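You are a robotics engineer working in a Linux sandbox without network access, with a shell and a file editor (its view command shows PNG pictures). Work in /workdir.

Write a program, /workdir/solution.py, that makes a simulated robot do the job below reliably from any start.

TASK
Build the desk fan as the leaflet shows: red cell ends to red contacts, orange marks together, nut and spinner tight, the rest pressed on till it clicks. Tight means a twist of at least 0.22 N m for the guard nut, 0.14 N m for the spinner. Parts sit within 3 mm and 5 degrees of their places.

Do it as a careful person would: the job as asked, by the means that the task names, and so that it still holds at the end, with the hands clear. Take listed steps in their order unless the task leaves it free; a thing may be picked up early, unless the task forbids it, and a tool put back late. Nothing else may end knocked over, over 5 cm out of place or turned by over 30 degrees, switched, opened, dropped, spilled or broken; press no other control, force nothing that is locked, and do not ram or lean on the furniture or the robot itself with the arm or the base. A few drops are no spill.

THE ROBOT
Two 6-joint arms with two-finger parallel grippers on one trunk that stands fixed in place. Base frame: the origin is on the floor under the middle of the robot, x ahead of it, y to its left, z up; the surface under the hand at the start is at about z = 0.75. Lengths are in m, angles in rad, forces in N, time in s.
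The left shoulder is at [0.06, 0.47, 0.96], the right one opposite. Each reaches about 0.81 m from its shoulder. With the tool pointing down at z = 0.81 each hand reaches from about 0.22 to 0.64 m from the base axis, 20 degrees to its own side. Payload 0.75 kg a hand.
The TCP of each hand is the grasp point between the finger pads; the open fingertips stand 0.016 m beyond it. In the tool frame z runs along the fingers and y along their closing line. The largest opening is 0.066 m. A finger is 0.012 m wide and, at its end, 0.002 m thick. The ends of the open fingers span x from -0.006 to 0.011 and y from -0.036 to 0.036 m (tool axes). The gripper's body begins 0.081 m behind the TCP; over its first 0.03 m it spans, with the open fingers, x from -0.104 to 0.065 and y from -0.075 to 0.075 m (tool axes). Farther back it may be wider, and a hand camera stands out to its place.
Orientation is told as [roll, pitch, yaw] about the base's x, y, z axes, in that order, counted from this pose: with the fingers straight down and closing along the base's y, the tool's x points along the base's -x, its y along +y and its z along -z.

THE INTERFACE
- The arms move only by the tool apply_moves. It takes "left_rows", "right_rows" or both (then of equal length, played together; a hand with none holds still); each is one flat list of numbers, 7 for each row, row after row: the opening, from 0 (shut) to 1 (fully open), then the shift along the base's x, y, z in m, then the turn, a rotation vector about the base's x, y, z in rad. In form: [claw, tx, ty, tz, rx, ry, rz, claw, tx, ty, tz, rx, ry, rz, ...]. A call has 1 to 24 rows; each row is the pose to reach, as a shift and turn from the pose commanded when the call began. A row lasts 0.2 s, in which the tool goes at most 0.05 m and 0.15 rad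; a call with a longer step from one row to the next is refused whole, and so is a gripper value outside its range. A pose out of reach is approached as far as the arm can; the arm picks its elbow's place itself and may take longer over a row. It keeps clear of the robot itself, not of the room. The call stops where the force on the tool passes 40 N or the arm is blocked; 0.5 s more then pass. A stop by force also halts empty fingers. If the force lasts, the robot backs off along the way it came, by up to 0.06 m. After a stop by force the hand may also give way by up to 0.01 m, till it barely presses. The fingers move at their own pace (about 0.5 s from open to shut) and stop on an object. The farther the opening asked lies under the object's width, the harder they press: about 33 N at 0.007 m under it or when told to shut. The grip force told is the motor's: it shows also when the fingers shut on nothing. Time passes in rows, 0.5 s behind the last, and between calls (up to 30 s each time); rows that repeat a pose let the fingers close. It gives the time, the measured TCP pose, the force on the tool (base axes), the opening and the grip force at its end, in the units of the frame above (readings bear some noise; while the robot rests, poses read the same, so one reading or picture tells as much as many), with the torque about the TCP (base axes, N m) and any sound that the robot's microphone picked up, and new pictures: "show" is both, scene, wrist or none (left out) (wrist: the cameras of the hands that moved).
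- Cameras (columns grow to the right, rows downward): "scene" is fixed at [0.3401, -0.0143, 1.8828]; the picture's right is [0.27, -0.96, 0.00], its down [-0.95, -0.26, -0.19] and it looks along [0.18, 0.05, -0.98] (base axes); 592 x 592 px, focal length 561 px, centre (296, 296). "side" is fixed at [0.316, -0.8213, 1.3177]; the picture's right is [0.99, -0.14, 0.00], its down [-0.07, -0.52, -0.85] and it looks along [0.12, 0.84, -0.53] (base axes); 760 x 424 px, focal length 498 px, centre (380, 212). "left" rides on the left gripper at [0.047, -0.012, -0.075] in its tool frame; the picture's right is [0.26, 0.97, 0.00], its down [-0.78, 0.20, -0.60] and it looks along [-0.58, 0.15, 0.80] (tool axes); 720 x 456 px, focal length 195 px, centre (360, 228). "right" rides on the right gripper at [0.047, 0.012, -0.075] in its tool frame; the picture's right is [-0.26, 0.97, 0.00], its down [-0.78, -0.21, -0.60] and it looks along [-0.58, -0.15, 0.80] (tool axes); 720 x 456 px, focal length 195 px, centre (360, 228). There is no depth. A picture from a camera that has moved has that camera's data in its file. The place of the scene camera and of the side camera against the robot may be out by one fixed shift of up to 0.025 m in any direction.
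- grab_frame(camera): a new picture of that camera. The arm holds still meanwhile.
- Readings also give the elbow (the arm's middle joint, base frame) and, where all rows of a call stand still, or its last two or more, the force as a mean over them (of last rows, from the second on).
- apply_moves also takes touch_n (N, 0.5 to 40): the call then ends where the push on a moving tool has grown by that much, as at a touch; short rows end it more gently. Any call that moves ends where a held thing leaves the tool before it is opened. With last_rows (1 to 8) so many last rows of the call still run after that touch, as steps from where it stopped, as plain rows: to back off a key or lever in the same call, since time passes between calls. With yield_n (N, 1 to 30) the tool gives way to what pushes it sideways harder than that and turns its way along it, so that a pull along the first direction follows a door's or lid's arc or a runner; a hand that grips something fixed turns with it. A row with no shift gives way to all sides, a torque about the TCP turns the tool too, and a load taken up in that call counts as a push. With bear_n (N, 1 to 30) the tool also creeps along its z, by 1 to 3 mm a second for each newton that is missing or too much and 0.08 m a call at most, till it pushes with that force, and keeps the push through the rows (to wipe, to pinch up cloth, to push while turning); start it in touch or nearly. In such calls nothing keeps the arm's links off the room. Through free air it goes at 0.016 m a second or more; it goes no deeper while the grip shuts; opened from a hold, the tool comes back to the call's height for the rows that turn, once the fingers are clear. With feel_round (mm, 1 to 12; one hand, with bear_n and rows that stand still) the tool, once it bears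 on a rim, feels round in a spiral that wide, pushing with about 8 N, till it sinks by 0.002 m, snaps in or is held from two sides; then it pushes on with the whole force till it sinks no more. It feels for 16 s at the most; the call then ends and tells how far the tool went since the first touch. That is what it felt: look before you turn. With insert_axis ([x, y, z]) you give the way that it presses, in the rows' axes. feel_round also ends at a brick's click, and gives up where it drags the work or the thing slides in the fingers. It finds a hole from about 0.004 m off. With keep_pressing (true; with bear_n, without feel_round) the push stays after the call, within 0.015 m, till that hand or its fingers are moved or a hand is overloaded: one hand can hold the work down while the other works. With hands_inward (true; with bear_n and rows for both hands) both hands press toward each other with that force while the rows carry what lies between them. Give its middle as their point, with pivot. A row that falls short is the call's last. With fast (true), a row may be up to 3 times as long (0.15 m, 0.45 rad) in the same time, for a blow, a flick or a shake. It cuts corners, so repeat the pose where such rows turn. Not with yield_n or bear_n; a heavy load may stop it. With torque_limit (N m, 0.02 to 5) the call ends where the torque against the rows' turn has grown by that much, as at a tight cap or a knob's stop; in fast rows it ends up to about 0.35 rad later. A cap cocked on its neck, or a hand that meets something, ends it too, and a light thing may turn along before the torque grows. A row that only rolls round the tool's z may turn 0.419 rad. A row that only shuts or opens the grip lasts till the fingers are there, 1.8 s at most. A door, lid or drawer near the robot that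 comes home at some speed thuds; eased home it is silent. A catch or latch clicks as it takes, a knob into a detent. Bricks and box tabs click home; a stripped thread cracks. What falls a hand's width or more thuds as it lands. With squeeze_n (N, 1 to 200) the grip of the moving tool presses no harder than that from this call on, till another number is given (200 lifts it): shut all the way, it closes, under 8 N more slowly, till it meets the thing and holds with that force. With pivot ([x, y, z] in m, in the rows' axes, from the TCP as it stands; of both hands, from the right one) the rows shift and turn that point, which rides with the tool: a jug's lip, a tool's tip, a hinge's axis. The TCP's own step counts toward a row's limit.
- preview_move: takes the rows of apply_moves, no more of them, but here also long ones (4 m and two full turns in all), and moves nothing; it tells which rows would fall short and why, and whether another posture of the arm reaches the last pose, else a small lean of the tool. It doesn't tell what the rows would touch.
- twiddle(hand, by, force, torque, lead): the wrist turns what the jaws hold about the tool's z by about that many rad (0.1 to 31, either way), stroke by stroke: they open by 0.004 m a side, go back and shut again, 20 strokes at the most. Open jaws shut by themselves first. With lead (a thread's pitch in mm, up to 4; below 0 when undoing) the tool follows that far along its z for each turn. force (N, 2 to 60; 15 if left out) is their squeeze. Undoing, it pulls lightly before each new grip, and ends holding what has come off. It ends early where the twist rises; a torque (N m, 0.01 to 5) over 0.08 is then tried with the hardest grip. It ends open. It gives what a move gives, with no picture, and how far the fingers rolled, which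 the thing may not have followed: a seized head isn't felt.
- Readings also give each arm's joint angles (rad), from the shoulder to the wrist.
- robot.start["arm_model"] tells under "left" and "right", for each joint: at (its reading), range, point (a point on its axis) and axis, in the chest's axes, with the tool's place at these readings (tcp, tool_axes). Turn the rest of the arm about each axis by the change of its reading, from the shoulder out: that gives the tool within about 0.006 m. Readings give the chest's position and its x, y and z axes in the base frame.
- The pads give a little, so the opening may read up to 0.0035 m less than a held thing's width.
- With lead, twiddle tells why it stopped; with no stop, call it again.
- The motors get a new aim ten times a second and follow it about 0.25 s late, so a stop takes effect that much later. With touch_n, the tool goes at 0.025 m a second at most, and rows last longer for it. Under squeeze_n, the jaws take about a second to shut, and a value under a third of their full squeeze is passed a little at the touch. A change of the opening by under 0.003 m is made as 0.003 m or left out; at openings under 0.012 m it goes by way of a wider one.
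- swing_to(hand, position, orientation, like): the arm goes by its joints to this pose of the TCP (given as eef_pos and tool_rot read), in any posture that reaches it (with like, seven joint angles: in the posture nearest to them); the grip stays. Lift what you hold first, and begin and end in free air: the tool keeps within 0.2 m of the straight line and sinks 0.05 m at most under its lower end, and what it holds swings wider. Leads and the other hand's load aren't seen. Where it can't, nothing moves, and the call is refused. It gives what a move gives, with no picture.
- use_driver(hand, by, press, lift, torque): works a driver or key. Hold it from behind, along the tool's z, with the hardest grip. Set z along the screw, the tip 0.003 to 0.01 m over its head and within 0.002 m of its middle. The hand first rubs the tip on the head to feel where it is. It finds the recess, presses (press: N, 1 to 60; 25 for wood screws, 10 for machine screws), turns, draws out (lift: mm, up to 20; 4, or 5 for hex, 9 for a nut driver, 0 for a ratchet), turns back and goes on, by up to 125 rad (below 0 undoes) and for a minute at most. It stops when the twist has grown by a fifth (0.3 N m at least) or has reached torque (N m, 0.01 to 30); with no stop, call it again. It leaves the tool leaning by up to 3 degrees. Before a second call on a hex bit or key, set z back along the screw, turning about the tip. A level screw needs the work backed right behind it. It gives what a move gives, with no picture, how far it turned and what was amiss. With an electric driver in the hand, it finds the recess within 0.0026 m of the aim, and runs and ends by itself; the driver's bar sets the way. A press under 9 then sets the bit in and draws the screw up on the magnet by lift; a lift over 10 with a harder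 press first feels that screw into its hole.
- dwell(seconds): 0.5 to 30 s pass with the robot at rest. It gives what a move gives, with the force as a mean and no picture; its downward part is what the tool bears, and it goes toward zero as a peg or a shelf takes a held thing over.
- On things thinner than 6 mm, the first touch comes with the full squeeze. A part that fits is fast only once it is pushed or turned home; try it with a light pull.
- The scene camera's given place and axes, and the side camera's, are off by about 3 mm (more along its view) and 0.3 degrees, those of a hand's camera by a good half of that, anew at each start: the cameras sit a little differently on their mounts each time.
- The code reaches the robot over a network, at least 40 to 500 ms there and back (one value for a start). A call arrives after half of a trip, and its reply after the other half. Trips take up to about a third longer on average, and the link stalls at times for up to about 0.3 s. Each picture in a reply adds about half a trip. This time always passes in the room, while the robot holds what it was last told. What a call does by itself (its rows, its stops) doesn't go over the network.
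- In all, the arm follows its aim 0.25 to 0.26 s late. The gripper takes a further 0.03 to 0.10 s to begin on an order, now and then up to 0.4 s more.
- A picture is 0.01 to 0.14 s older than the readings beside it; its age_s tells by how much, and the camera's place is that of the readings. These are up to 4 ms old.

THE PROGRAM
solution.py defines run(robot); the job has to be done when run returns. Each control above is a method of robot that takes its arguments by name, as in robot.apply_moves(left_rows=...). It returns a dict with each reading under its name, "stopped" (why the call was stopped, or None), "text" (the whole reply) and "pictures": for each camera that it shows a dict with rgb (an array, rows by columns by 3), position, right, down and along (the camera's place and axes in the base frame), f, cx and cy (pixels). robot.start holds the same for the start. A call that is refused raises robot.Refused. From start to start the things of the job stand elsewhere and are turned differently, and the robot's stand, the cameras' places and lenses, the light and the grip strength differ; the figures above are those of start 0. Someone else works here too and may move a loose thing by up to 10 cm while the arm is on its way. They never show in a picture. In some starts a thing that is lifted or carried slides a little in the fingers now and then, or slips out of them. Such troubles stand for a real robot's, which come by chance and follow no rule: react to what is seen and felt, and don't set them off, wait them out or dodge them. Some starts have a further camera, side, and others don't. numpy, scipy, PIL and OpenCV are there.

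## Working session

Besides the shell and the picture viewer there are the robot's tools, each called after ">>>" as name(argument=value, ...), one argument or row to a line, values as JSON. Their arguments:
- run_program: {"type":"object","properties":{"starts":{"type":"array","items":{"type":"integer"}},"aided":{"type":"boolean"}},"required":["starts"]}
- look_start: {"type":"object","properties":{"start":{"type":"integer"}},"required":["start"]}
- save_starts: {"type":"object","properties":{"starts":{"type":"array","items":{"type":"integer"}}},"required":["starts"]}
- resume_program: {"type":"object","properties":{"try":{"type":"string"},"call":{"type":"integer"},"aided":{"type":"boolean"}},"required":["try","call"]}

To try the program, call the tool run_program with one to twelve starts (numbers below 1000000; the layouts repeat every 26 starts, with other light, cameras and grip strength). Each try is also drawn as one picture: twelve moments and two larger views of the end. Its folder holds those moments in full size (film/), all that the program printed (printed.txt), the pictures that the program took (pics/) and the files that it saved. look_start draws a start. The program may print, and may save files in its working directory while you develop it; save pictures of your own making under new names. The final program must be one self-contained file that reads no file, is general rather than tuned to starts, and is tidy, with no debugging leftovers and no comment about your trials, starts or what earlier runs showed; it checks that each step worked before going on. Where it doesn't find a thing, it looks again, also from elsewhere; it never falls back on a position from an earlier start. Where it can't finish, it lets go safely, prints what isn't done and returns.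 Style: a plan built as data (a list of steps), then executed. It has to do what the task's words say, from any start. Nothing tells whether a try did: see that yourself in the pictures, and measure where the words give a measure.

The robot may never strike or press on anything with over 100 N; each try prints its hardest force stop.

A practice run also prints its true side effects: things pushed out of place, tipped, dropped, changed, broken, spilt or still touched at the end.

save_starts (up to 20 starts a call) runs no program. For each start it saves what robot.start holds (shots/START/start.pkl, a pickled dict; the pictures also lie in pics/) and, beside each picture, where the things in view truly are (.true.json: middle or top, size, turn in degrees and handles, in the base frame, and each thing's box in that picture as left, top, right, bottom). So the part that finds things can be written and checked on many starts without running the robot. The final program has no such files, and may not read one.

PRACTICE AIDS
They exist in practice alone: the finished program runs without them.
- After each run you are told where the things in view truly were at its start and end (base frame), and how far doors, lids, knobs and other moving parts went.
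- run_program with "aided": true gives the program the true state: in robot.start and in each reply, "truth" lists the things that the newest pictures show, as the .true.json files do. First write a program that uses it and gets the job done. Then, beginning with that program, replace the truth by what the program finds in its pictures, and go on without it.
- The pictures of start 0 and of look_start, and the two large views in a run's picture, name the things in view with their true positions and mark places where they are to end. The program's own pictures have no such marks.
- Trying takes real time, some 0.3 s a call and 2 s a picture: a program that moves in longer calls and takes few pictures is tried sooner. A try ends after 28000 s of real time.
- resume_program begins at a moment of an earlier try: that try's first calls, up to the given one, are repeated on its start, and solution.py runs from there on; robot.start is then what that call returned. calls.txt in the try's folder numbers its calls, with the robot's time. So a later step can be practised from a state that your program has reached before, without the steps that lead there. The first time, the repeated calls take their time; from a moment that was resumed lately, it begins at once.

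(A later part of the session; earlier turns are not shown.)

```bash
cd /workdir && cat src/e_arm.py src/f_find.py
```

```text
# ---------------------------------------------------------------- the arms

LINKS = (0.0, 0.3059, 0.3, 0.0, 0.0, 0.2)
AXES = np.eye(3)[[2, 1, 1, 2, 1, 2]]
JOINTS_FROM = np.array([-2.9, -1.5, 0.25, -1.2, 0.2, -2.8])
JOINTS_TO = np.array([2.9, 1.39, 2.7, 1.2, 2.12, 2.8])


def chain(angles):
    """The frames at the end of each link, counted from the shoulder."""
    frames = [np.eye(4)]
    for axis, angle, link in zip(AXES, angles, LINKS):
        step = pose(turn=axis * angle)
        step[:3, 3] = step[:3, 2] * link
        frames.append(frames[-1] @ step)
    return frames


def joint_angles(tools):
    """The angles that give these poses of the tool, counted from the shoulder, or come nearest to them."""
    upper, fore = LINKS[1:3]
    x, y, z, place = np.moveaxis(tools[..., :3, :], -1, 0)
    wrist = place - LINKS[5] * z
    waist = heading(wrist)
    elbow = np.arccos(np.clip((length(wrist) ** 2 - upper ** 2 - fore ** 2) / (2 * upper * fore), -1, 1))
    lift = (np.arctan2(length(wrist[..., :2]), wrist[..., 2])
            - np.arctan2(fore * np.sin(elbow), upper + fore * np.cos(elbow)))
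    aside = np.stack([-np.sin(waist), np.cos(waist), 0 * waist], -1)
    along = np.cross(aside, UP) * np.sin(lift + elbow)[..., None] + UP * np.cos(lift + elbow)[..., None]
    twist = np.arctan2((z * aside).sum(-1), (z * np.cross(aside, along)).sum(-1))
    bend = np.arccos(np.clip((z * along).sum(-1), -1, 1))
    roll = np.arctan2((y * along).sum(-1), -(x * along).sum(-1))
    return np.stack([waist, lift, elbow, twist, bend, roll], -1)


def levers_of(angles):
    """How far the elbow, the wrist and the tool stand out from the joint before each."""
    return np.take(LINKS, [1, 2, 5]) * np.sin(np.cumsum(angles[[1, 2, 4]]))


def sag_of(angles):
    """How far each joint hangs beyond its command under the arm's weight."""
    upper, fore, hand = levers_of(angles)
    return np.array([0, 2.6 * (upper + fore) + 0.5 * hand - 0.15, 0.42 + 0.6 * hand, 0, 1.6 * hand, 0]) * DEG


def play_of(angles):
    """How far each joint's command has to lead to overcome its friction."""
    return np.array([0.14, 0.28 + 1.17 * levers_of(angles)[:2].sum(), 0.42, 0.2, 0.28, 0.15]) * DEG


def give_of(angles):
    """How far each joint's command has to lead for the tool to press straight down with 1 N."""
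    upper, fore, hand = levers_of(angles)
    return np.array([0, 0.3 * (upper + fore + hand), 0.27 * (fore + hand), 0, 1.5 * hand, 0]) * DEG


class Joints(Body):
    """The links of an arm. Its six unknown numbers are the errors of the joints' readings."""

    def __init__(self, belief, parent):
        super().__init__(belief, parent, pose(), np.array([0.7, 0.7, 0.7, 2, 2, 2]) * DEG)
        self.angles, self.errors = np.zeros(6), np.zeros(6)

    def nudge(self, change):
        self.errors = self.errors + change
        self.local = chain(self.angles + self.errors)[-1]

    def own_jacobian(self):
        frames = self.parent.pose() @ np.array(chain(self.angles + self.errors)[:-1])
        axes = np.einsum("nij,nj->ni", frames[:, :3, :3], AXES)
        return np.c_[np.cross(frames[:, :3, 3], axes), axes].T


class Arm:
    """One arm. Poses given to it and taken from it are true poses in the room, as far as they are known."""

    SLACK = spread(0.4, 0.15)

    def __init__(self, robot, belief, hand):
        self.robot, self.hand = robot, hand
        self.side = 1 if hand == "left" else -1
        self.senses = np.where(AXES[:, 2], -self.side, 1)
        self.shoulder = np.add(robot.start["arm_model"][hand]["point"][1], robot.start["chest position"])
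        self.stand = Body(belief, None, pose(self.shoulder), spread(8, 0.4))
        self.joints = Joints(belief, self.stand)
        self.tool = Body(belief, self.joints, pose(), self.SLACK)
        self.opening = FULL_OPENING
        self.load, self.load_width = None, 0.0
        self.sounds = []
        self.note(robot.start)
        self.mount = inverse(self.tool.pose()) @ View.told_pose(robot.start["pictures"][hand])
        self.camera = Body(belief, self.tool, self.mount, spread(2.2, 0.2))
        self.last_look = self.tool.pose()
        self.command = self.joints.angles - sag_of(self.joints.angles)
        self.trim = np.zeros(6)

    def note(self, reply):
        self.reply = reply
        self.sounds += re.findall("snap|click|pop|crack", str(reply.get("heard")))
        self.width = reply[self.hand + "_gripper_width"]
        turn = Rotation.from_euler("xyz", reply[self.hand + "_tool_rot"]).as_matrix()
        self.note_pose(pose(reply[self.hand + "_eef_pos"], turn) @ about_y(np.pi))

    def moved_by(self, reply, command):
        """Takes note of a move's outcome. Tells whether it ran to its end."""
        self.note(reply)
        self.command = self.joints.angles if reply["stopped"] else command
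        if self.load and (self.width < self.load_width - 4 * MM or "left the tool" in str(reply["stopped"])):
            self.load_width = 0.0
            raise Trouble(f"the {self.load.name} slipped in the {self.hand} hand")
        return not reply["stopped"]

    def note_pose(self, told):
        self.joints.angles = joint_angles(pose(-self.shoulder) @ told)
        self.joints.nudge(0)

    def angles_for(self, goal):
        """What the joints read when the tool is truly at the goal."""
        return joint_angles(inverse(self.stand.pose()) @ goal @ inverse(self.tool.local)) - self.joints.errors

    def strain(self, goals):
        """How awkward these poses are for the arm; infinite where it can't work."""
        angles = self.angles_for(raised(goals, 20 * MM))
        _, _, elbow, twist, bend, roll = np.moveaxis(abs(angles), -1, 0)
        strain = (5 * ramp(elbow, 1, 0.2) ** 2 + twist ** 2 + 1.5 * ramp(bend, 0.6, 0.2) ** 2 + 0.1 * roll ** 2
                  + 2 * ramp(roll, 2, 3) + 1.5 * np.arccos(np.clip(-goals[..., 2, 2], -1, 1)))
        over_table = (goals[..., 2, :3] @ HAND_CORNERS.T).min(-1) + goals[..., 2, 3] - TABLE
        fits = ((angles > JOINTS_FROM) & (angles < JOINTS_TO)).all(-1) & (over_table > 5 * MM)
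        return np.where(fits, strain + 2 * ramp(over_table, 9 * MM, 5 * MM), np.inf)

    def rest_command(self, angles):
        """The command under which the joints rest at these angles."""
        return angles - sag_of(angles) + self.trim

    def swing(self, command):
        """Gives the command as an absolute pose, which is more exact than rows are."""
        frame = pose(self.shoulder) @ chain(command)[-1] @ about_y(np.pi)
        reply = self.robot.swing_to(hand=self.hand, position=frame[:3, 3].tolist(),
                                    orientation=Rotation.from_matrix(frame[:3, :3]).as_euler("xyz").tolist(),
                                    like=np.insert(command * self.senses, 2, 0).tolist())
        return self.moved_by(reply, command)

    def swing_joints(self, angles):
        return self.swing(self.rest_command(angles) + np.sign(angles - self.joints.angles) * play_of(angles))

    def send(self, commands, **options):
        """Plays one row for each set of joint commands, with the present opening."""
        for first in range(0, len(commands), 24):
            start, batch = chain(self.command)[-1], commands[first:first + 24]
            rows = [(self.opening / FULL_OPENING, *difference(start, chain(command)[-1])) for command in batch]
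            reply = self.robot.apply_moves(**{self.hand + "_rows": np.ravel(rows).round(7).tolist()}, **options)
            if not self.moved_by(reply, batch[-1]):
                return False
        return True

    def steer(self, waypoints, **options):
        """Moves through these joint angles, with each joint's command leading by its play."""
        angles, commands = self.joints.angles, [self.command]
        lead = self.command - self.rest_command(angles)
        for wanted in waypoints:
            play = play_of(wanted)
            lead = np.clip(np.clip(lead, -play, play) + 5 * (wanted - angles), -play, play)
            angles, start, end = wanted, commands[-1], self.rest_command(wanted) + lead
            step = difference(chain(start)[-1], chain(end)[-1])
            bending = abs(end[2] - start[2]) / (0.11 * max(min(end[2], start[2]), 0.15))
            count = 1 + int(max(length(step[:3]) / 0.045, length(step[3:]) / 0.14, bending))
            commands += list(np.linspace(start, end, count + 1)[1:])
        return self.send(commands[1:], **options)

    def follow(self, goals, **options):
        return self.steer([self.angles_for(goal) for goal in goals], **options)

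    def settle(self, goal, within=2.5 * MM):
        """Comes down on the goal with every joint sliding the way that it will go on, so that no play is left."""
        wanted = self.angles_for(goal)
        onward = self.angles_for(raised(goal, -5 * MM)) - wanted
        way = np.where(onward < 0, -1, 1)
        stride = way * np.maximum(abs(onward), np.array([0.2, 0.7, 0.6, 0.4, 0.5, 0.3]) * DEG)
        lead = way * play_of(wanted)
        for _ in range(3):
            self.swing_joints(wanted - 2 * stride)
            self.swing(self.rest_command(wanted - stride) + lead)
            self.trim = np.clip(self.trim + 0.8 * (wanted - stride - self.joints.angles), -DEG, DEG)
            self.swing(self.rest_command(wanted) + lead)
            if length(self.tool.place()[:2] - goal[:2, 3]) < within:
                break

    def sink_to(self, height):
        """Goes on straight down till the tool is at this height, or rests on something."""
        for _ in range(2):
            depth = self.tool.place()[2] - height
            if depth > 1.2 * MM:
                self.swing(joint_angles(raised(chain(self.command)[-1], -depth)))

    def bear(self, force):
        """Presses straight down with the force where the tool stands, keeping the wrist's twist."""
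        angles = self.joints.angles
        self.swing(np.r_[(self.rest_command(angles) + (force + 3) * give_of(angles))[:5], self.command[5]])

    def points_down(self):
        return angle_between(self.tool.pose()[:3, 2], -UP) < 12 * DEG

    def push(self):
        return self.reply[self.hand + "_force"][2]

    def clicked(self):
        return self.sounds[-1:] in (["snap"], ["click"])

    def press(self, goal, force):
        """Aims at the goal and beyond it, so as to press straight down with the force."""
        wanted = self.angles_for(goal)
        end = self.rest_command(wanted) + (force + 3) * give_of(wanted)
        return self.send([*np.linspace(self.command, end, 6)[1:], end])

    def relax(self):
        """Takes all push off the tool where it stands."""
        return self.send(np.linspace(self.command, self.rest_command(self.joints.angles), 4)[1:])

    def set_opening(self, opening, **options):
        self.opening = min(opening, FULL_OPENING)
        return self.send([self.command], **options)

    def view(self):
        """A picture of the hand's camera, with the gripper left out."""
        picture = self.robot.grab_frame(camera=self.hand)["pictures"][self.hand]
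        self.note_pose(View.told_pose(picture) @ inverse(self.mount))
        view = View(picture, self.camera)
        step = difference(self.last_look, self.tool.pose())
        kept = 0.95 * np.exp(-length(step[:3]) / 0.15 - length(step[3:]))
        self.tool.nudge((kept - 1) * difference(pose(), self.tool.local))
        self.tool.scale_doubt(kept)
        self.last_look = self.tool.pose()
        self.tool.loosen(self.last_look, self.SLACK * np.sqrt(1 - kept ** 2))
        fingers = [(piece + [0, self.width / 2, 0]) * [1, side, 1] for side in (-1, 1) for piece in FINGER_PIECES]
        view.open *= view.outside(moved(self.last_look, piece) for piece in [RAIL, *fingers])
        return view

    def clouds(self):
        """Clouds of points whose hulls hold the upper arm, the forearm and the hand."""
        joints = [moved(self.stand.pose(), frame[:3, 3]) for frame in chain(self.joints.angles)[1:4]]
        ball = 55 * MM * np.vstack([circle(1, 0, 8), UP, -UP])
        return [*(np.vstack([start + ball, end + ball]) for start, end in zip(joints, joints[1:])),
                moved(self.tool.pose(), gripper_cloud(self.width))]


class Fingers:
    """The open fingers of an arm, in the guise of a part: their edges tell how its camera sits."""

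    def __init__(self, arm):
        edges = [(FINGER_EDGES + [0, arm.width / 2, 0]) * [1, side, 1] for side in (-1, 1)]
        self.shape = Shape([(0, -200), (1, -200), (0, -201)], rings=[], lines=np.vstack(edges) / MM)
        self.pose, self.jacobian = arm.tool.pose, arm.tool.jacobian
# ---------------------------------------------------------------- finding parts in a picture

LIKE_ENOUGH = 0.6
GRID = 3 * MM
MAP = np.stack(np.meshgrid(np.arange(0.12, 0.92, GRID), np.arange(-0.72, 0.72, GRID), indexing="ij"), -1)


def from_above(view, image, z):
    """What an image shows of the level z, laid out as MAP."""
    return view.sample(image * view.open, view.project(np.insert(MAP, 2, z, axis=-1)))


def blobs(view, shape, perched, count=7):
    """Pixels with a patch of the shape's colour and size, on the table or on other parts, the likeliest first."""
    level = TABLE + max(shape.middle, 8 * MM) + 30 * MM * perched
    chart = from_above(view, view.paint(shape.paint) * (1 if perched else view.unexplained), level)
    ground = from_above(view, 1 - view.unexplained if perched else view.paint("green"), level)
    size = (shape.radius + min(shape.extent, 2 * shape.radius)) / 2 / GRID
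    inner, outer = (cv2.GaussianBlur(chart, (0, 0), share * size) for share in (0.6, 0.95))
    response = (inner - outer) * cv2.GaussianBlur(ground, (0, 0), 1.5 * size)
    peaks = (response >= cv2.dilate(response, np.ones((9, 9)))) & (response > 0.008)
    return view.project(np.insert(MAP[peaks][np.argsort(-response[peaks])[:count]], 2, level, axis=1))


def halo(pixels, margin):
    """Pixels all round the given ones, at this margin."""
    hull = cv2.convexHull(np.float32(pixels[:, None] + circle(margin, 0, 8)[:, :2]).reshape(-1, 2))[:, 0]
    hull = np.vstack([hull, hull[:1]])
    way = np.r_[0, np.cumsum(length(np.diff(hull, axis=0)))]
    return np.stack([np.interp(np.linspace(0, way[-1], 40), way, values) for values in hull.T], -1)


@dataclass
class Guess:
    """A pose that a part may have, and how much the picture looks like it: about 0 to 1, less its handicap."""
    shape: Shape
    frame: np.ndarray
    score: float = 0.0
    handicap: float = 0.0

    def pose(self):
        return self.frame

    def middle(self):
        return moved(self.frame, self.shape.middle * UP)

    def improved(self, view, others, reach=0.0, steps=1):
        """The best guess among this one's shifts on a level grid."""
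        shape, eye = self.shape, view.eye()
        shifts = np.stack(np.meshgrid(*[np.linspace(-reach, reach, steps)] * 2), -1).reshape(-1, 2)

        def shifted(points):
            return view.project(points) + np.einsum("nij,sj->sni", view.flow(points)[:, :, :2], shifts)

        def mean(values, pixels):
            shown = view.sample(view.open, pixels)
            return (values * shown).sum(1) / np.maximum(shown.sum(1), 0.5 * shown.shape[1])

        def painted(name, pixels):
            return mean(view.sample(view.paint(name), pixels), pixels)

        outline, filling = Outline(view, self, others), moved(self.frame, shape.filling)
        filling = filling[~hidden_by(others, filling, eye)]
        if min(len(outline.points), len(filling)) < 10:
            return Guess(shape, self.frame)
        edges, inside = shifted(moved(self.frame, outline.points)), shifted(filling)
        around = halo(view.project(moved(self.frame, shape.cloud)), 2.5) + (inside - view.project(filling))[:, :1]
        fit = mean(view.edginess(edges, outline.project()[1], 0.7), edges)
        colour = painted(shape.paint, inside)
        spill = mean(view.sample(view.paint("any"), around) * view.sample(view.unexplained, around), around)
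        marks = [painted(name, shifted(moved(self.frame, [np.multiply(point, MM)]))) for *point, name in shape.marks]
        score = 0.65 * fit + 0.15 * (colour + painted("any", inside)) + 0.2 * np.mean(marks or [colour], 0) - 0.4 * spill
        score -= self.handicap + 0.06 * (self.frame[2, 2] < -0.5)
        return Guess(shape, pose((*shifts[score.argmax()], 0)) @ self.frame, float(score.max()), self.handicap)


def attitudes(shape, fallen):
    """The ways, as (tilt, direction), in which a part may lie on the table."""
    ways = [] if shape is CELL else [(0, direction) for direction in range(0, shape.period, 6)]
    if shape is CELL or fallen and shape.small:
        ways += [(90, direction) for direction in range(0, 360, 10)]
    if shape is not CELL and fallen:
        ways += [(180, direction) for direction in range(0, shape.period, 12)]
    return np.array(ways) * DEG


def best_of(guesses, count=1):
    return sorted(guesses, key=lambda guess: -guess.score)[:count]


def landings(view, pixel, shape, way, carriers):
    """Guesses that the shape lies this way on the pixel's ray: on the carriers or, if none are given, on the table."""
    level = Guess(shape, shape.resting(0, 0, *way)).middle()[2]
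    guess = Guess(shape, shape.resting(*view.on_level(pixel, level)[:2], *way))
    if not carriers:
        return [guess]
    ray = (view.eye() - guess.middle()) / (view.eye()[2] - level)
    heights = np.arange(0, min(0.22, view.eye()[2] - level - 0.05), 2 * MM)
    points = moved(guess.frame, shape.filling) + np.outer(heights, ray)[:, None]
    touching = heights == 0
    for other in carriers:
        if length(np.cross(other.place() - view.eye(), ray)) < (other.shape.extent + shape.extent) * length(ray):
            touching |= other.shape.gap(moved(inverse(other.pose()), points)).min(1) < 2 * MM
    return [Guess(shape, pose(height * ray) @ guess.frame, handicap=0.15)
            for height in heights[touching][-1] - np.array([0, 5, 10]) * MM if height > 0]


def sightings(view, shape, others, fallen, perched=False):
    """The best guess for each patch of the picture that might be the part."""
    def tried(pixel, ways, reach):
        for way in ways:
            for guess in landings(view, pixel, shape, way, others if perched else []):
                yield guess.improved(view, others, reach * MM, reach + 1)

    found, ways = [], attitudes(shape, fallen)
    for pixel in blobs(view, shape, perched):
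        if not shape.small:
            rough, = best_of(tried(pixel, ways[::max(1, len(ways) // 6)], 22))
            if rough.score < 0.35:
                continue
            pixel = view.project(rough.middle())
        found += best_of(guess.improved(view, others, 2 * MM, 9) for guess in best_of(tried(pixel, ways, 8), 4))
    if fallen and shape.small and not perched:
        found += sightings(view.without(others), shape, others, fallen, perched=True)
    return best_of(found, len(found))


def share_out(view, candidates):
    """Gives each part one of its guesses, so that no two take the same patch and the scores add up best."""
    patches, best = [], {}
    for row, guesses in enumerate(candidates.values()):
        for guess in (guess for guess in guesses if guess.score > LIKE_ENOUGH):
            place = view.on_level(view.project(guess.middle()), TABLE)
            patches.append(place)
            column = np.argmax(length(np.array(patches) - place) < max(guess.shape.radius, 22 * MM))
            best.setdefault((row, column), guess)
    scores = np.zeros((len(candidates), len(patches)))
    for pair, guess in best.items():
        scores[pair] = guess.score - 0.4
    pairs = zip(*linear_sum_assignment(scores, maximize=True))
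    return [(list(candidates)[pair[0]], best[pair]) for pair in pairs if pair in best]
```

```bash
cd /workdir && cat src/g_bench.py src/h_plan.py
```

```text
# ---------------------------------------------------------------- looking and moving about the bench

def polar(arm, frame):
    """A pose of the tool as heading and distance from the shoulder, height, tilt outward, lean and roll."""
    away = frame[:2, 3] - arm.shoulder[:2]
    turn = about_y(np.pi) @ about_z(-heading(away)) @ frame
    pitch, lean, roll = Rotation.from_matrix(turn[:3, :3]).as_euler("YXZ")
    return np.array([heading(away), length(away), frame[2, 3], -pitch, lean, roll])


def from_polar(arm, direction, distance, z, tilt=0.0, lean=0.0, roll=0.0):
    return (pose((*arm.shoulder[:2], z), direction * UP) @ pose((distance, 0, 0), (0, np.pi - tilt, 0))
            @ about_x(lean) @ about_z(roll))


def straight(start, end, pitch):
    """Poses from behind `start` up to `end`."""
    step = difference(start, end)
    count = 1 + int(max(length(step[:3]) / pitch, length(step[3:]) / 0.12))
    return [pose(start[:3, 3] + share * step[:3], share * step[3:]) @ pose(turn=start[:3, :3])
            for share in np.arange(1, count + 1) / count]


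# Poses, as in `polar` for the left arm, from which a hand looks the table over: degrees, m, m, degrees, degrees.
SURVEY = [(-40, 0.42, 1.0, 0, 0), (-45, 0.52, 0.9, 0, -80), (-25, 0.45, 0.9, -15, 0), (-15, 0.45, 0.9, 0, 80),
          (-15, 0.55, 0.9, 25, 0)]
LOOKOUTS = [(-62, 0.45, 1.03, 0, 0), (-38, 0.55, 1.0, 20, 0), (-10, 0.55, 1.0, 20, 0), (-15, 0.3, 1.0, 0, 0)]

# By how much a part may have shifted since it was last seen: first as is usual, then after a mishap.
ON_TABLE = spread((1, 1, 0.2), (0, 0, 1.5)), spread((6, 6, 0.2), (0, 0, 8))
PROPPED = spread(1.5, 3), spread((6, 6, 4), 8)
IN_HAND = spread((0.6, 0.25, 0.6), (0.8, 1.5, 1)), spread((4, 0.6, 4), (3, 12, 6))
SEATED = spread((0.5, 0.5, 2), 1.2), spread(4, 7)
ON_THREAD = (spread((0.2, 0.2, 2), 0.3),)
CARRIED_OFF = ON_TABLE[0], spread((50, 50, 0), (0, 0, 5))

FIT_ENOUGH = 0.25


class Bench:
    """The arms, the parts and what is in the way.

    foreign: where MAP is covered by other things than table and parts;
    mishaps: poses of a tool in which the present step has gone wrong.
    """

    def __init__(self, robot, shapes):
        self.robot = robot
        self.belief = Belief()
        self.camera = Body(self.belief, None, View.told_pose(robot.start["pictures"]["scene"]), spread(12, 0.35))
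        self.arms = [Arm(robot, self.belief, hand) for hand in ("left", "right")]
        self.parts = {name: Part(self.belief, name, shape) for name, shape in shapes.items()}
        self.foreign = np.zeros(MAP.shape[:2], np.uint8)
        self.mishaps = []
        for arm in self.arms:
            self.belief.absorb([Outline(View(robot.start["pictures"][arm.hand], arm.camera), Fingers(arm), [])])

    def known(self, but=()):
        return [part for part in self.parts.values() if part.known and part not in but]

    def missing(self):
        return [part for part in self.parts.values() if not part.known]

    def group(self, *parts):
        """These parts and all that sits on them."""
        return [other for other in self.known() if any(other.rides_on(part) for part in parts)]

    def cloud_of(self, part):
        return np.vstack([other.cloud() for other in self.group(part)])

    def mislay(self, part):
        """Gives up a part's place. The partly built fan is not searched for, but fitted anew from where it was."""
        if self.group(part) == [part]:
            part.lose()
        else:
            part.put(None, pose((*part.place()[:2], TABLE), heading(part.pose()[:3, 0]) * UP))
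            part.loosen(part.pose(), ON_TABLE[1])

    def nearer_arm(self, place):
        return min(self.arms, key=lambda arm: length(place[:2] - arm.shoulder[:2]))

    # ------------------------------------------------------------ looking

    def outlines(self, view, parts):
        return outlines_of(view, parts, self.known())

    def look(self, arm, *unsure):
        """Takes a picture with a hand's camera and corrects the arm by all parts in it but the unsure ones."""
        view = arm.view()
        unsure = self.group(*unsure, *(part for part in self.known() if part.strayed))
        self.belief.absorb(self.outlines(view, self.known(but=unsure)))
        return view

    def refit(self, view, part, doubts, frame=None, least=20, expected=None):
        """Fits a part, with all that sits on it, to the picture; a wider doubt has to earn its place.

        The first doubt is about the `expected` pose in the part's parent, if one is given.
        Tells how well they agree, or None if fewer than `least` edge points are in sight.
        """
        before, outcomes = self.belief.saved(), []
        if agreement(self.outlines(view, self.group(part)))[1] < least:
            return None
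        for rank, doubt in enumerate(doubts):
            self.belief.restore(before)
            if rank == 0 and expected is not None:
                part.put(part.parent, expected)
            part.loosen(pose(part.middle()) if frame is None else frame, doubt)
            self.belief.absorb(self.outlines(view, self.group(part)))
            fit, count = agreement(self.outlines(view, self.group(part)))
            if rank == 0 or fit > FIT_ENOUGH:
                outcomes.append((fit - rank * (0.06 + 1 / np.sqrt(count + 1)), fit, self.belief.saved()))
        _, fit, state = max(outcomes, key=lambda outcome: outcome[0])
        self.belief.restore(state)
        return fit

    def likeness(self, view, part, reach=0.0, steps=1):
        view.explain(self.known(but=[part]))
        return Guess(part.shape, part.pose()).improved(view, self.known(but=[part]), reach, steps).score

    def pick_out(self, view, parts, fallen):
        """Finds what the picture shows of these parts on the table, the large ones first."""
        for small in (False, True):
            view.explain(self.known())
            wanted = [part for part in parts if part.shape.small == small]
            for part, guess in share_out(view, {part: sightings(view, part.shape, self.known(), fallen) for part in wanted}):
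                self.adopt(view, part, guess)

    def adopt(self, view, part, guess):
        part.put(None, guess.frame)
        part.known = True
        part.loosen(pose(part.middle()), spread((20, 20, 0), (0, 0, 5)))
        self.belief.absorb(self.outlines(view, [part]), search=False)
        part.loosen(pose(part.middle()), (ON_TABLE if part.stands() else PROPPED)[0])

    def overview(self, fallen=True):
        """Checks by the scene camera that the loose parts are where they were, and looks for the missing ones."""
        view = View(self.robot.grab_frame(camera="scene")["pictures"]["scene"], self.camera)
        view.open *= view.outside(cloud for arm in self.arms for cloud in arm.clouds())
        for part in self.known():
            group = self.group(part)
            in_sight = view.shows(view.project(part.cloud())) & ~hidden_by(self.known(group), part.cloud(), view.eye())
            if part.parent or in_sight.mean() < 0.9:
                continue
            if group == [part] and self.likeness(view, part, 5 * MM, 11) < 0.5:
                part.lose()
            elif group != [part] and agreement(self.outlines(view, group))[0] < 0.4:
                self.refit(view, part, CARRIED_OFF)
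        self.pick_out(view, self.missing(), fallen)
        seen = from_above(view, view.outside(part.cloud() for part in self.known()), TABLE) > 0.9
        foreign = np.uint8(seen & (from_above(view, view.paint("green"), TABLE) < 0.5))
        self.foreign[seen] = cv2.morphologyEx(foreign, cv2.MORPH_OPEN, np.ones((4, 4)))[seen]

    def tour(self, arm, stops):
        """Takes a hand's camera round these poses, yielding its pictures."""
        for direction, distance, z, tilt, roll in stops:
            goal = from_polar(arm, arm.side * direction * DEG, distance, z, tilt * DEG, 0, arm.side * roll * DEG)
            self.travel(arm, goal, above=True)
            yield self.look(arm)

    def survey(self):
        """Finds the parts and learns the errors of both arms from them."""
        for arm in sorted(self.arms, key=lambda arm: arm.tool.place()[0]):
            self.park(arm)
        self.overview(fallen=False)
        for arm in self.arms:
            for view in self.tour(arm, SURVEY):
                self.pick_out(view, self.missing(), fallen=False)

    def examine(self, part):
        """Sees from close by how a part lies."""
        arm = self.nearer_arm(part.middle())
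        direction, distance, z = polar(arm, pose(part.middle()))[:3]
        arm.opening = FULL_OPENING
        aim = from_polar(arm, direction, distance, z, 45 * DEG * ramp(distance, 0.5, 0.75))
        self.travel(arm, aim @ along_z(-0.08), above=True)
        part.lose()
        view = self.look(arm)
        view.explain(self.known())
        as_thought = Guess(part.shape, part.pose()).improved(view, self.known(), 5 * MM, 21)
        for _, guess in share_out(view, {part: best_of([as_thought, *sightings(view, part.shape, self.known(), True)])}):
            self.adopt(view, part, guess)

    def search(self, part):
        """Looks for a missing part from ever more places, yielding after each."""
        for arm in self.arms:
            self.park(arm)
        yield self.overview()
        for arm in sorted(self.arms, key=lambda arm: arm is not self.nearer_arm(part.place())):
            for view in self.tour(arm, LOOKOUTS):
                yield self.pick_out(view, [part], fallen=True)

    def confirm(self, part):
        if part.known and part.strayed:
            self.examine(part)
            part.strayed = not part.known
        return part.known

    def find(self, part):
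        """Tells whether the part's place is known, after a search if need be."""
        return self.confirm(part) or any(self.confirm(part) for _ in self.search(part))

    def need(self, part):
        self.overview()
        if not self.find(part):
            raise Trouble(f"the {part.name} is not to be seen")

    # ------------------------------------------------------------ moving

    def room(self, cloud, frames, but=()):
        """For each pose, how far the cloud keeps from all parts except those in `but`."""
        points = placed(np.asarray(frames), cloud)
        gaps = np.full(len(points), Shape.MARGIN * MM)
        low, high = points.min(1), points.max(1)
        for part in self.known(but):
            frame = part.pose()
            near = length(np.clip(frame[:3, 3], low, high) - frame[:3, 3]) < part.shape.extent + 0.03
            if near.any():
                gaps[near] = np.minimum(gaps[near], part.shape.gap(moved(inverse(frame), points[near])).min(1))
        return gaps

    def route(self, arm, goal, above):
        """Poses that lead up and across, no higher than needed, and down to the goal unless `above` will do."""
        start, end = polar(arm, arm.tool.pose()), polar(arm, goal)
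        cloud = gripper_cloud(max(arm.width, arm.opening))
        if arm.load:
            cloud = np.vstack([cloud, moved(arm.load.local, arm.load.shape.cloud)])

        def within_reach(direction, distance, z, tilt, lean, roll):
            wrist_height = min(z + LINKS[5] * np.cos(tilt) * np.cos(lean) - arm.shoulder[2], 0.55)
            distance = min(distance, np.sqrt(0.597 ** 2 - wrist_height ** 2) + LINKS[5] * np.sin(tilt))
            frame = from_polar(arm, direction, distance, z, tilt, lean, roll)
            twist, bend = arm.angles_for(frame)[3:5]
            if tilt > 0 and bend * np.cos(twist) < 0.15:
                return within_reach(direction, distance, z, tilt - 2 * DEG, lean, roll)
            return frame

        def leg(first, last):
            change = (last - first) / [0.06, 0.035, 0.03, 0.1, 0.1, 0.11]
            return [within_reach(*values) for values in np.linspace(first, last, 2 + int(length(change)))]

        for height in max(start[2], end[2]) + np.arange(0, 0.32, 0.02):
            first, last = (np.r_[values[:2], height, values[3:]] for values in (start, end))
            across = leg(first, last)
            lowest = placed(np.array(across), cloud)[..., 2].min()
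            if min(self.room(cloud, across, self.group(arm.load)).min(), lowest - TABLE) > 18 * MM:
                down = leg(last, end)[1:-1] + [goal]
                if above:
                    down = down[:np.cumprod(self.room(cloud, down, self.group(arm.load)) > 18 * MM).sum()]
                return leg(start, first)[1:-1] + across + down
        raise Trouble(f"the {arm.hand} arm finds no free way")

    def drive(self, arm, goal, above=False):
        """Goes to the goal by a free way. One stop is put down to the friction of a stretched arm."""
        for _ in range(2):
            step = difference(arm.tool.pose(), goal)
            near = length(step[:2]) < 8 * MM and length(step[3:]) < 0.15
            *way, end = [arm.tool.pose(), goal] if near else self.route(arm, goal, above)
            arm.trim = np.zeros(6)
            if arm.follow(way + straight(way[-1], end, 12 * MM) + [end, end]):
                return
        raise Trouble(f"the {arm.hand} arm was stopped on its way")

    def park(self, arm):
        goal = from_polar(arm, -arm.side * 88 * DEG, 0.24, 1.02)
        if length(goal[:3, 3] - arm.tool.place()) > 0.05:
            self.drive(arm, goal)

    def travel(self, arm, goal, above=False):
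        """Goes to the goal, once the other arm is out of the way."""
        self.park(self.arms[arm is self.arms[0]])
        self.drive(arm, goal, above)

    def lift(self, arm, height):
        arm.follow(straight(arm.tool.pose(), raised(arm.tool.pose(), height), 12 * MM))
# ---------------------------------------------------------------- choosing arm, grip and way

TILTS = (0, 8, 16, 24, 32, 40, 48, 54, 59, 64)
RELAY = 6.0


def has_fallen(part):
    return part.shape.small and part.shape is not CELL and part.tilt() > 15 * DEG


def holds_on(part):
    """The poses of the tool in a part's frame that hold it, and what is to be said against each."""
    grip = part.grip
    if part.shape is CELL:
        holds = np.vstack([grip.holds(range(42, 139, 8), depth) for depth in (4.5, 1.5)])
        return holds, np.repeat([0, 1.5], len(holds) // 2) + 2 * abs(holds[:, 2, 2])
    holds = grip.holds(range(0, 181, 9) if has_fallen(part) else TILTS)
    return holds, 0.7 * (holds[:, 2, 2] > -np.cos(12 * DEG))


def on_map(chart, points):
    """The chart's values under the points."""
    cells = np.clip((points[..., :2] - MAP[0, 0]) / GRID + 0.5, 0, np.array(chart.shape) - 1).astype(int)
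    return chart[cells[..., 0], cells[..., 1]]


def depth_in(mask):
    return cv2.distanceTransform(np.uint8(mask), cv2.DIST_L2, 5) * GRID


@dataclass
class Carry:
    """One arm takes the part in a hold and brings it to a goal: its last one, or a place to change the grip."""
    arm: Arm
    hold: np.ndarray
    goal: np.ndarray
    last: bool
    cost: float


class Planner:
    """Weighs the ways to handle one part."""

    def __init__(self, bench, part):
        self.bench, self.part = bench, part
        self.holds, self.hold_costs = holds_on(part)

    def hindrance(self, tools, width):
        """What speaks against the gripper coming down to these poses: all that is near, and earlier mishaps."""
        cloud = gripper_cloud(width * MM)
        room = np.min([self.bench.room(cloud, raised(tools, height), self.bench.group(self.part))
                       for height in (0, 0.02, 0.05)], axis=0)
        points = placed(tools, cloud)
        hand = points[:, -len(HAND_CLOUD):]
        over_table = points[..., 2].min(1) + 2 * MM - TABLE
        overhang = (on_map(depth_in(self.bench.foreign), hand) * (hand[..., 2] < TABLE + 0.13)).max(1)
        cost = 4 * ramp(room, 14 * MM, 0) ** 2 + 2 * ramp(over_table, 4 * MM, 0) + 3 * ramp(overhang, 0.02, 0.06)
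        for mishap in self.bench.mishaps:
            apart = tools - mishap
            cost += 3 * ramp(length(length(apart[:, :3, :3])), 0.9, 0.2) * (length(apart[:, :3, 3]) < 0.1)
        return np.where(np.minimum(room, over_table) > 0.5 * MM, cost, np.inf)

    def weighed(self, tools, costs, width=None, count=300):
        """The costs with the hindrance added; only the `count` cheapest different poses are kept."""
        order = np.argsort(costs, axis=None)[:np.isfinite(costs).sum()]
        result = np.full(costs.size, np.inf)
        if len(order):
            tools = tools.reshape(-1, 4, 4)[order]
            _, first, same = np.unique((tools.reshape(-1, 16) @ np.sqrt(np.arange(2, 18))).round(6), True, True)
            extra, kept = np.full(len(first), np.inf), np.argsort(first)[:count]
            extra[kept] = self.hindrance(tools[first[kept]], self.part.grip.width + 5 if width is None else width)
            result[order] = costs.ravel()[order] + extra[same]
        return result.reshape(costs.shape)

    def taking(self, arm):
        """The cost of taking the part in each hold."""
        tools = self.part.pose() @ self.holds
        return self.weighed(tools, arm.strain(tools) + self.hold_costs, count=600)

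    def stations(self, site, keep_off):
        """Poses on free spots of the table where the part can be set down, and their costs."""
        shape = self.part.shape
        spots = np.stack(np.meshgrid(np.arange(0.29, 0.7, 0.025), np.arange(-0.45, 0.46, 0.025)), -1).reshape(-1, 2)
        room = on_map(depth_in(1 - self.bench.foreign), spots) + 0.01
        for other in self.bench.known(but=self.bench.group(self.part)):
            tall = ramp(other.cloud()[:, 2].max() - TABLE, 0.04, 0.1)
            spread_out = length(other.cloud()[:, :2] - other.middle()[:2]).max()
            room = np.minimum(room, length(spots - other.middle()[:2]) - spread_out - 0.06 * tall)
        room -= shape.extent if shape is CELL else shape.radius
        reaches = np.array([length(spots - arm.shoulder[:2]) for arm in self.bench.arms])
        costs = (2 * ramp(room, 0.08, 0.02) ** 2 + 2 * length(spots - self.part.middle()[:2]) + length(spots - site)
                 + 2 * ramp(reaches.min(0), 0.52, 0.6) + ramp(spots[:, 0] - shape.radius, 0.3, 0.22)
                 + np.where((room > 0.015) & (length(spots - site) > keep_off + 0.01), 0, np.inf))
        order = np.argsort(costs)
        at_each_reach = (order[np.unique(np.clip(reach[order], 0.5, 0.74) // 0.02, True)[1]] for reach in reaches)
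        best = np.unique(np.concatenate([order[:10], *at_each_reach]))
        ways = [(tilt * DEG, direction * DEG, cost) for tilt, cost in self.tilts().items() for direction in range(0, 360, 20)]
        return (np.array([shape.resting(*spot, *way[:2]) for spot in spots[best] for way in ways]),
                np.add.outer(costs[best], [way[2] for way in ways]).ravel())

    def tilts(self):
        """The tilts (degrees) at which the part may be let go, and their costs. A squat one rights itself a little."""
        if not has_fallen(self.part):
            return {90 if self.part.shape is CELL else 0: 0}
        return {0: 0, 18: 1.5, 90: 12, 99: 13, 108: 16} if self.part.shape.top < 20 * MM else {0: 0, 90: 12}

    def direct(self, goals, goal_costs=0.0, last=True):
        """The cheapest Carry to one of the goals."""
        carries = []
        for arm in self.bench.arms:
            taking = self.taking(arm)
            usable = np.isfinite(taking) | (np.arange(len(taking)) == 0)
            tools = goals[:, None] @ self.holds[usable]
            costs = self.weighed(tools, taking[usable] + arm.strain(tools) + np.reshape(goal_costs, (-1, 1)))
            goal, hold = np.unravel_index(costs.argmin(), costs.shape)
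            carries.append(Carry(arm, self.holds[usable][hold], goals[goal], last, costs.min()))
        return min(carries, key=lambda carry: carry.cost)

    def toward(self, goals, site, keep_off):
        """The first Carry on the cheapest way to one of the goals, with up to two changes of grip.

        A part that has fallen over is first stood up on the table.
        """
        stations, station_costs = self.stations(site, keep_off)
        if has_fallen(self.part):
            return self.direct(stations, station_costs, last=False)
        direct = self.direct(goals)
        if direct.cost < RELAY:
            return direct
        tools = goals[:, None] @ self.holds
        strains = np.array([arm.strain(stations[:, None] @ self.holds) for arm in self.bench.arms])
        in_hand = np.array([self.weighed(tools, arm.strain(tools), count=400).min(0) for arm in self.bench.arms])
        for _ in range(2):
            onward = (strains + (in_hand + self.hold_costs)[:, None]).min((0, 2)) + station_costs + RELAY
            in_hand = np.minimum(in_hand, (strains + onward[:, None]).min(1))
        return min(direct, self.direct(stations, onward, last=False), key=lambda carry: carry.cost)

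    def reaching(self, holds, width):
        """The arm and the hold, out of these, that suit best for work on the part where it is."""
        tools = self.part.pose() @ holds
        costs = np.array([self.weighed(tools, arm.strain(tools), width) + 2 * length(arm.tool.place() - self.part.place())
                          for arm in self.bench.arms])
        if np.isinf(costs.min()):
            raise Trouble(f"no arm reaches the {self.part.name}")
        arm, hold = np.unravel_index(costs.argmin(), costs.shape)
        return self.bench.arms[arm], holds[hold]
```

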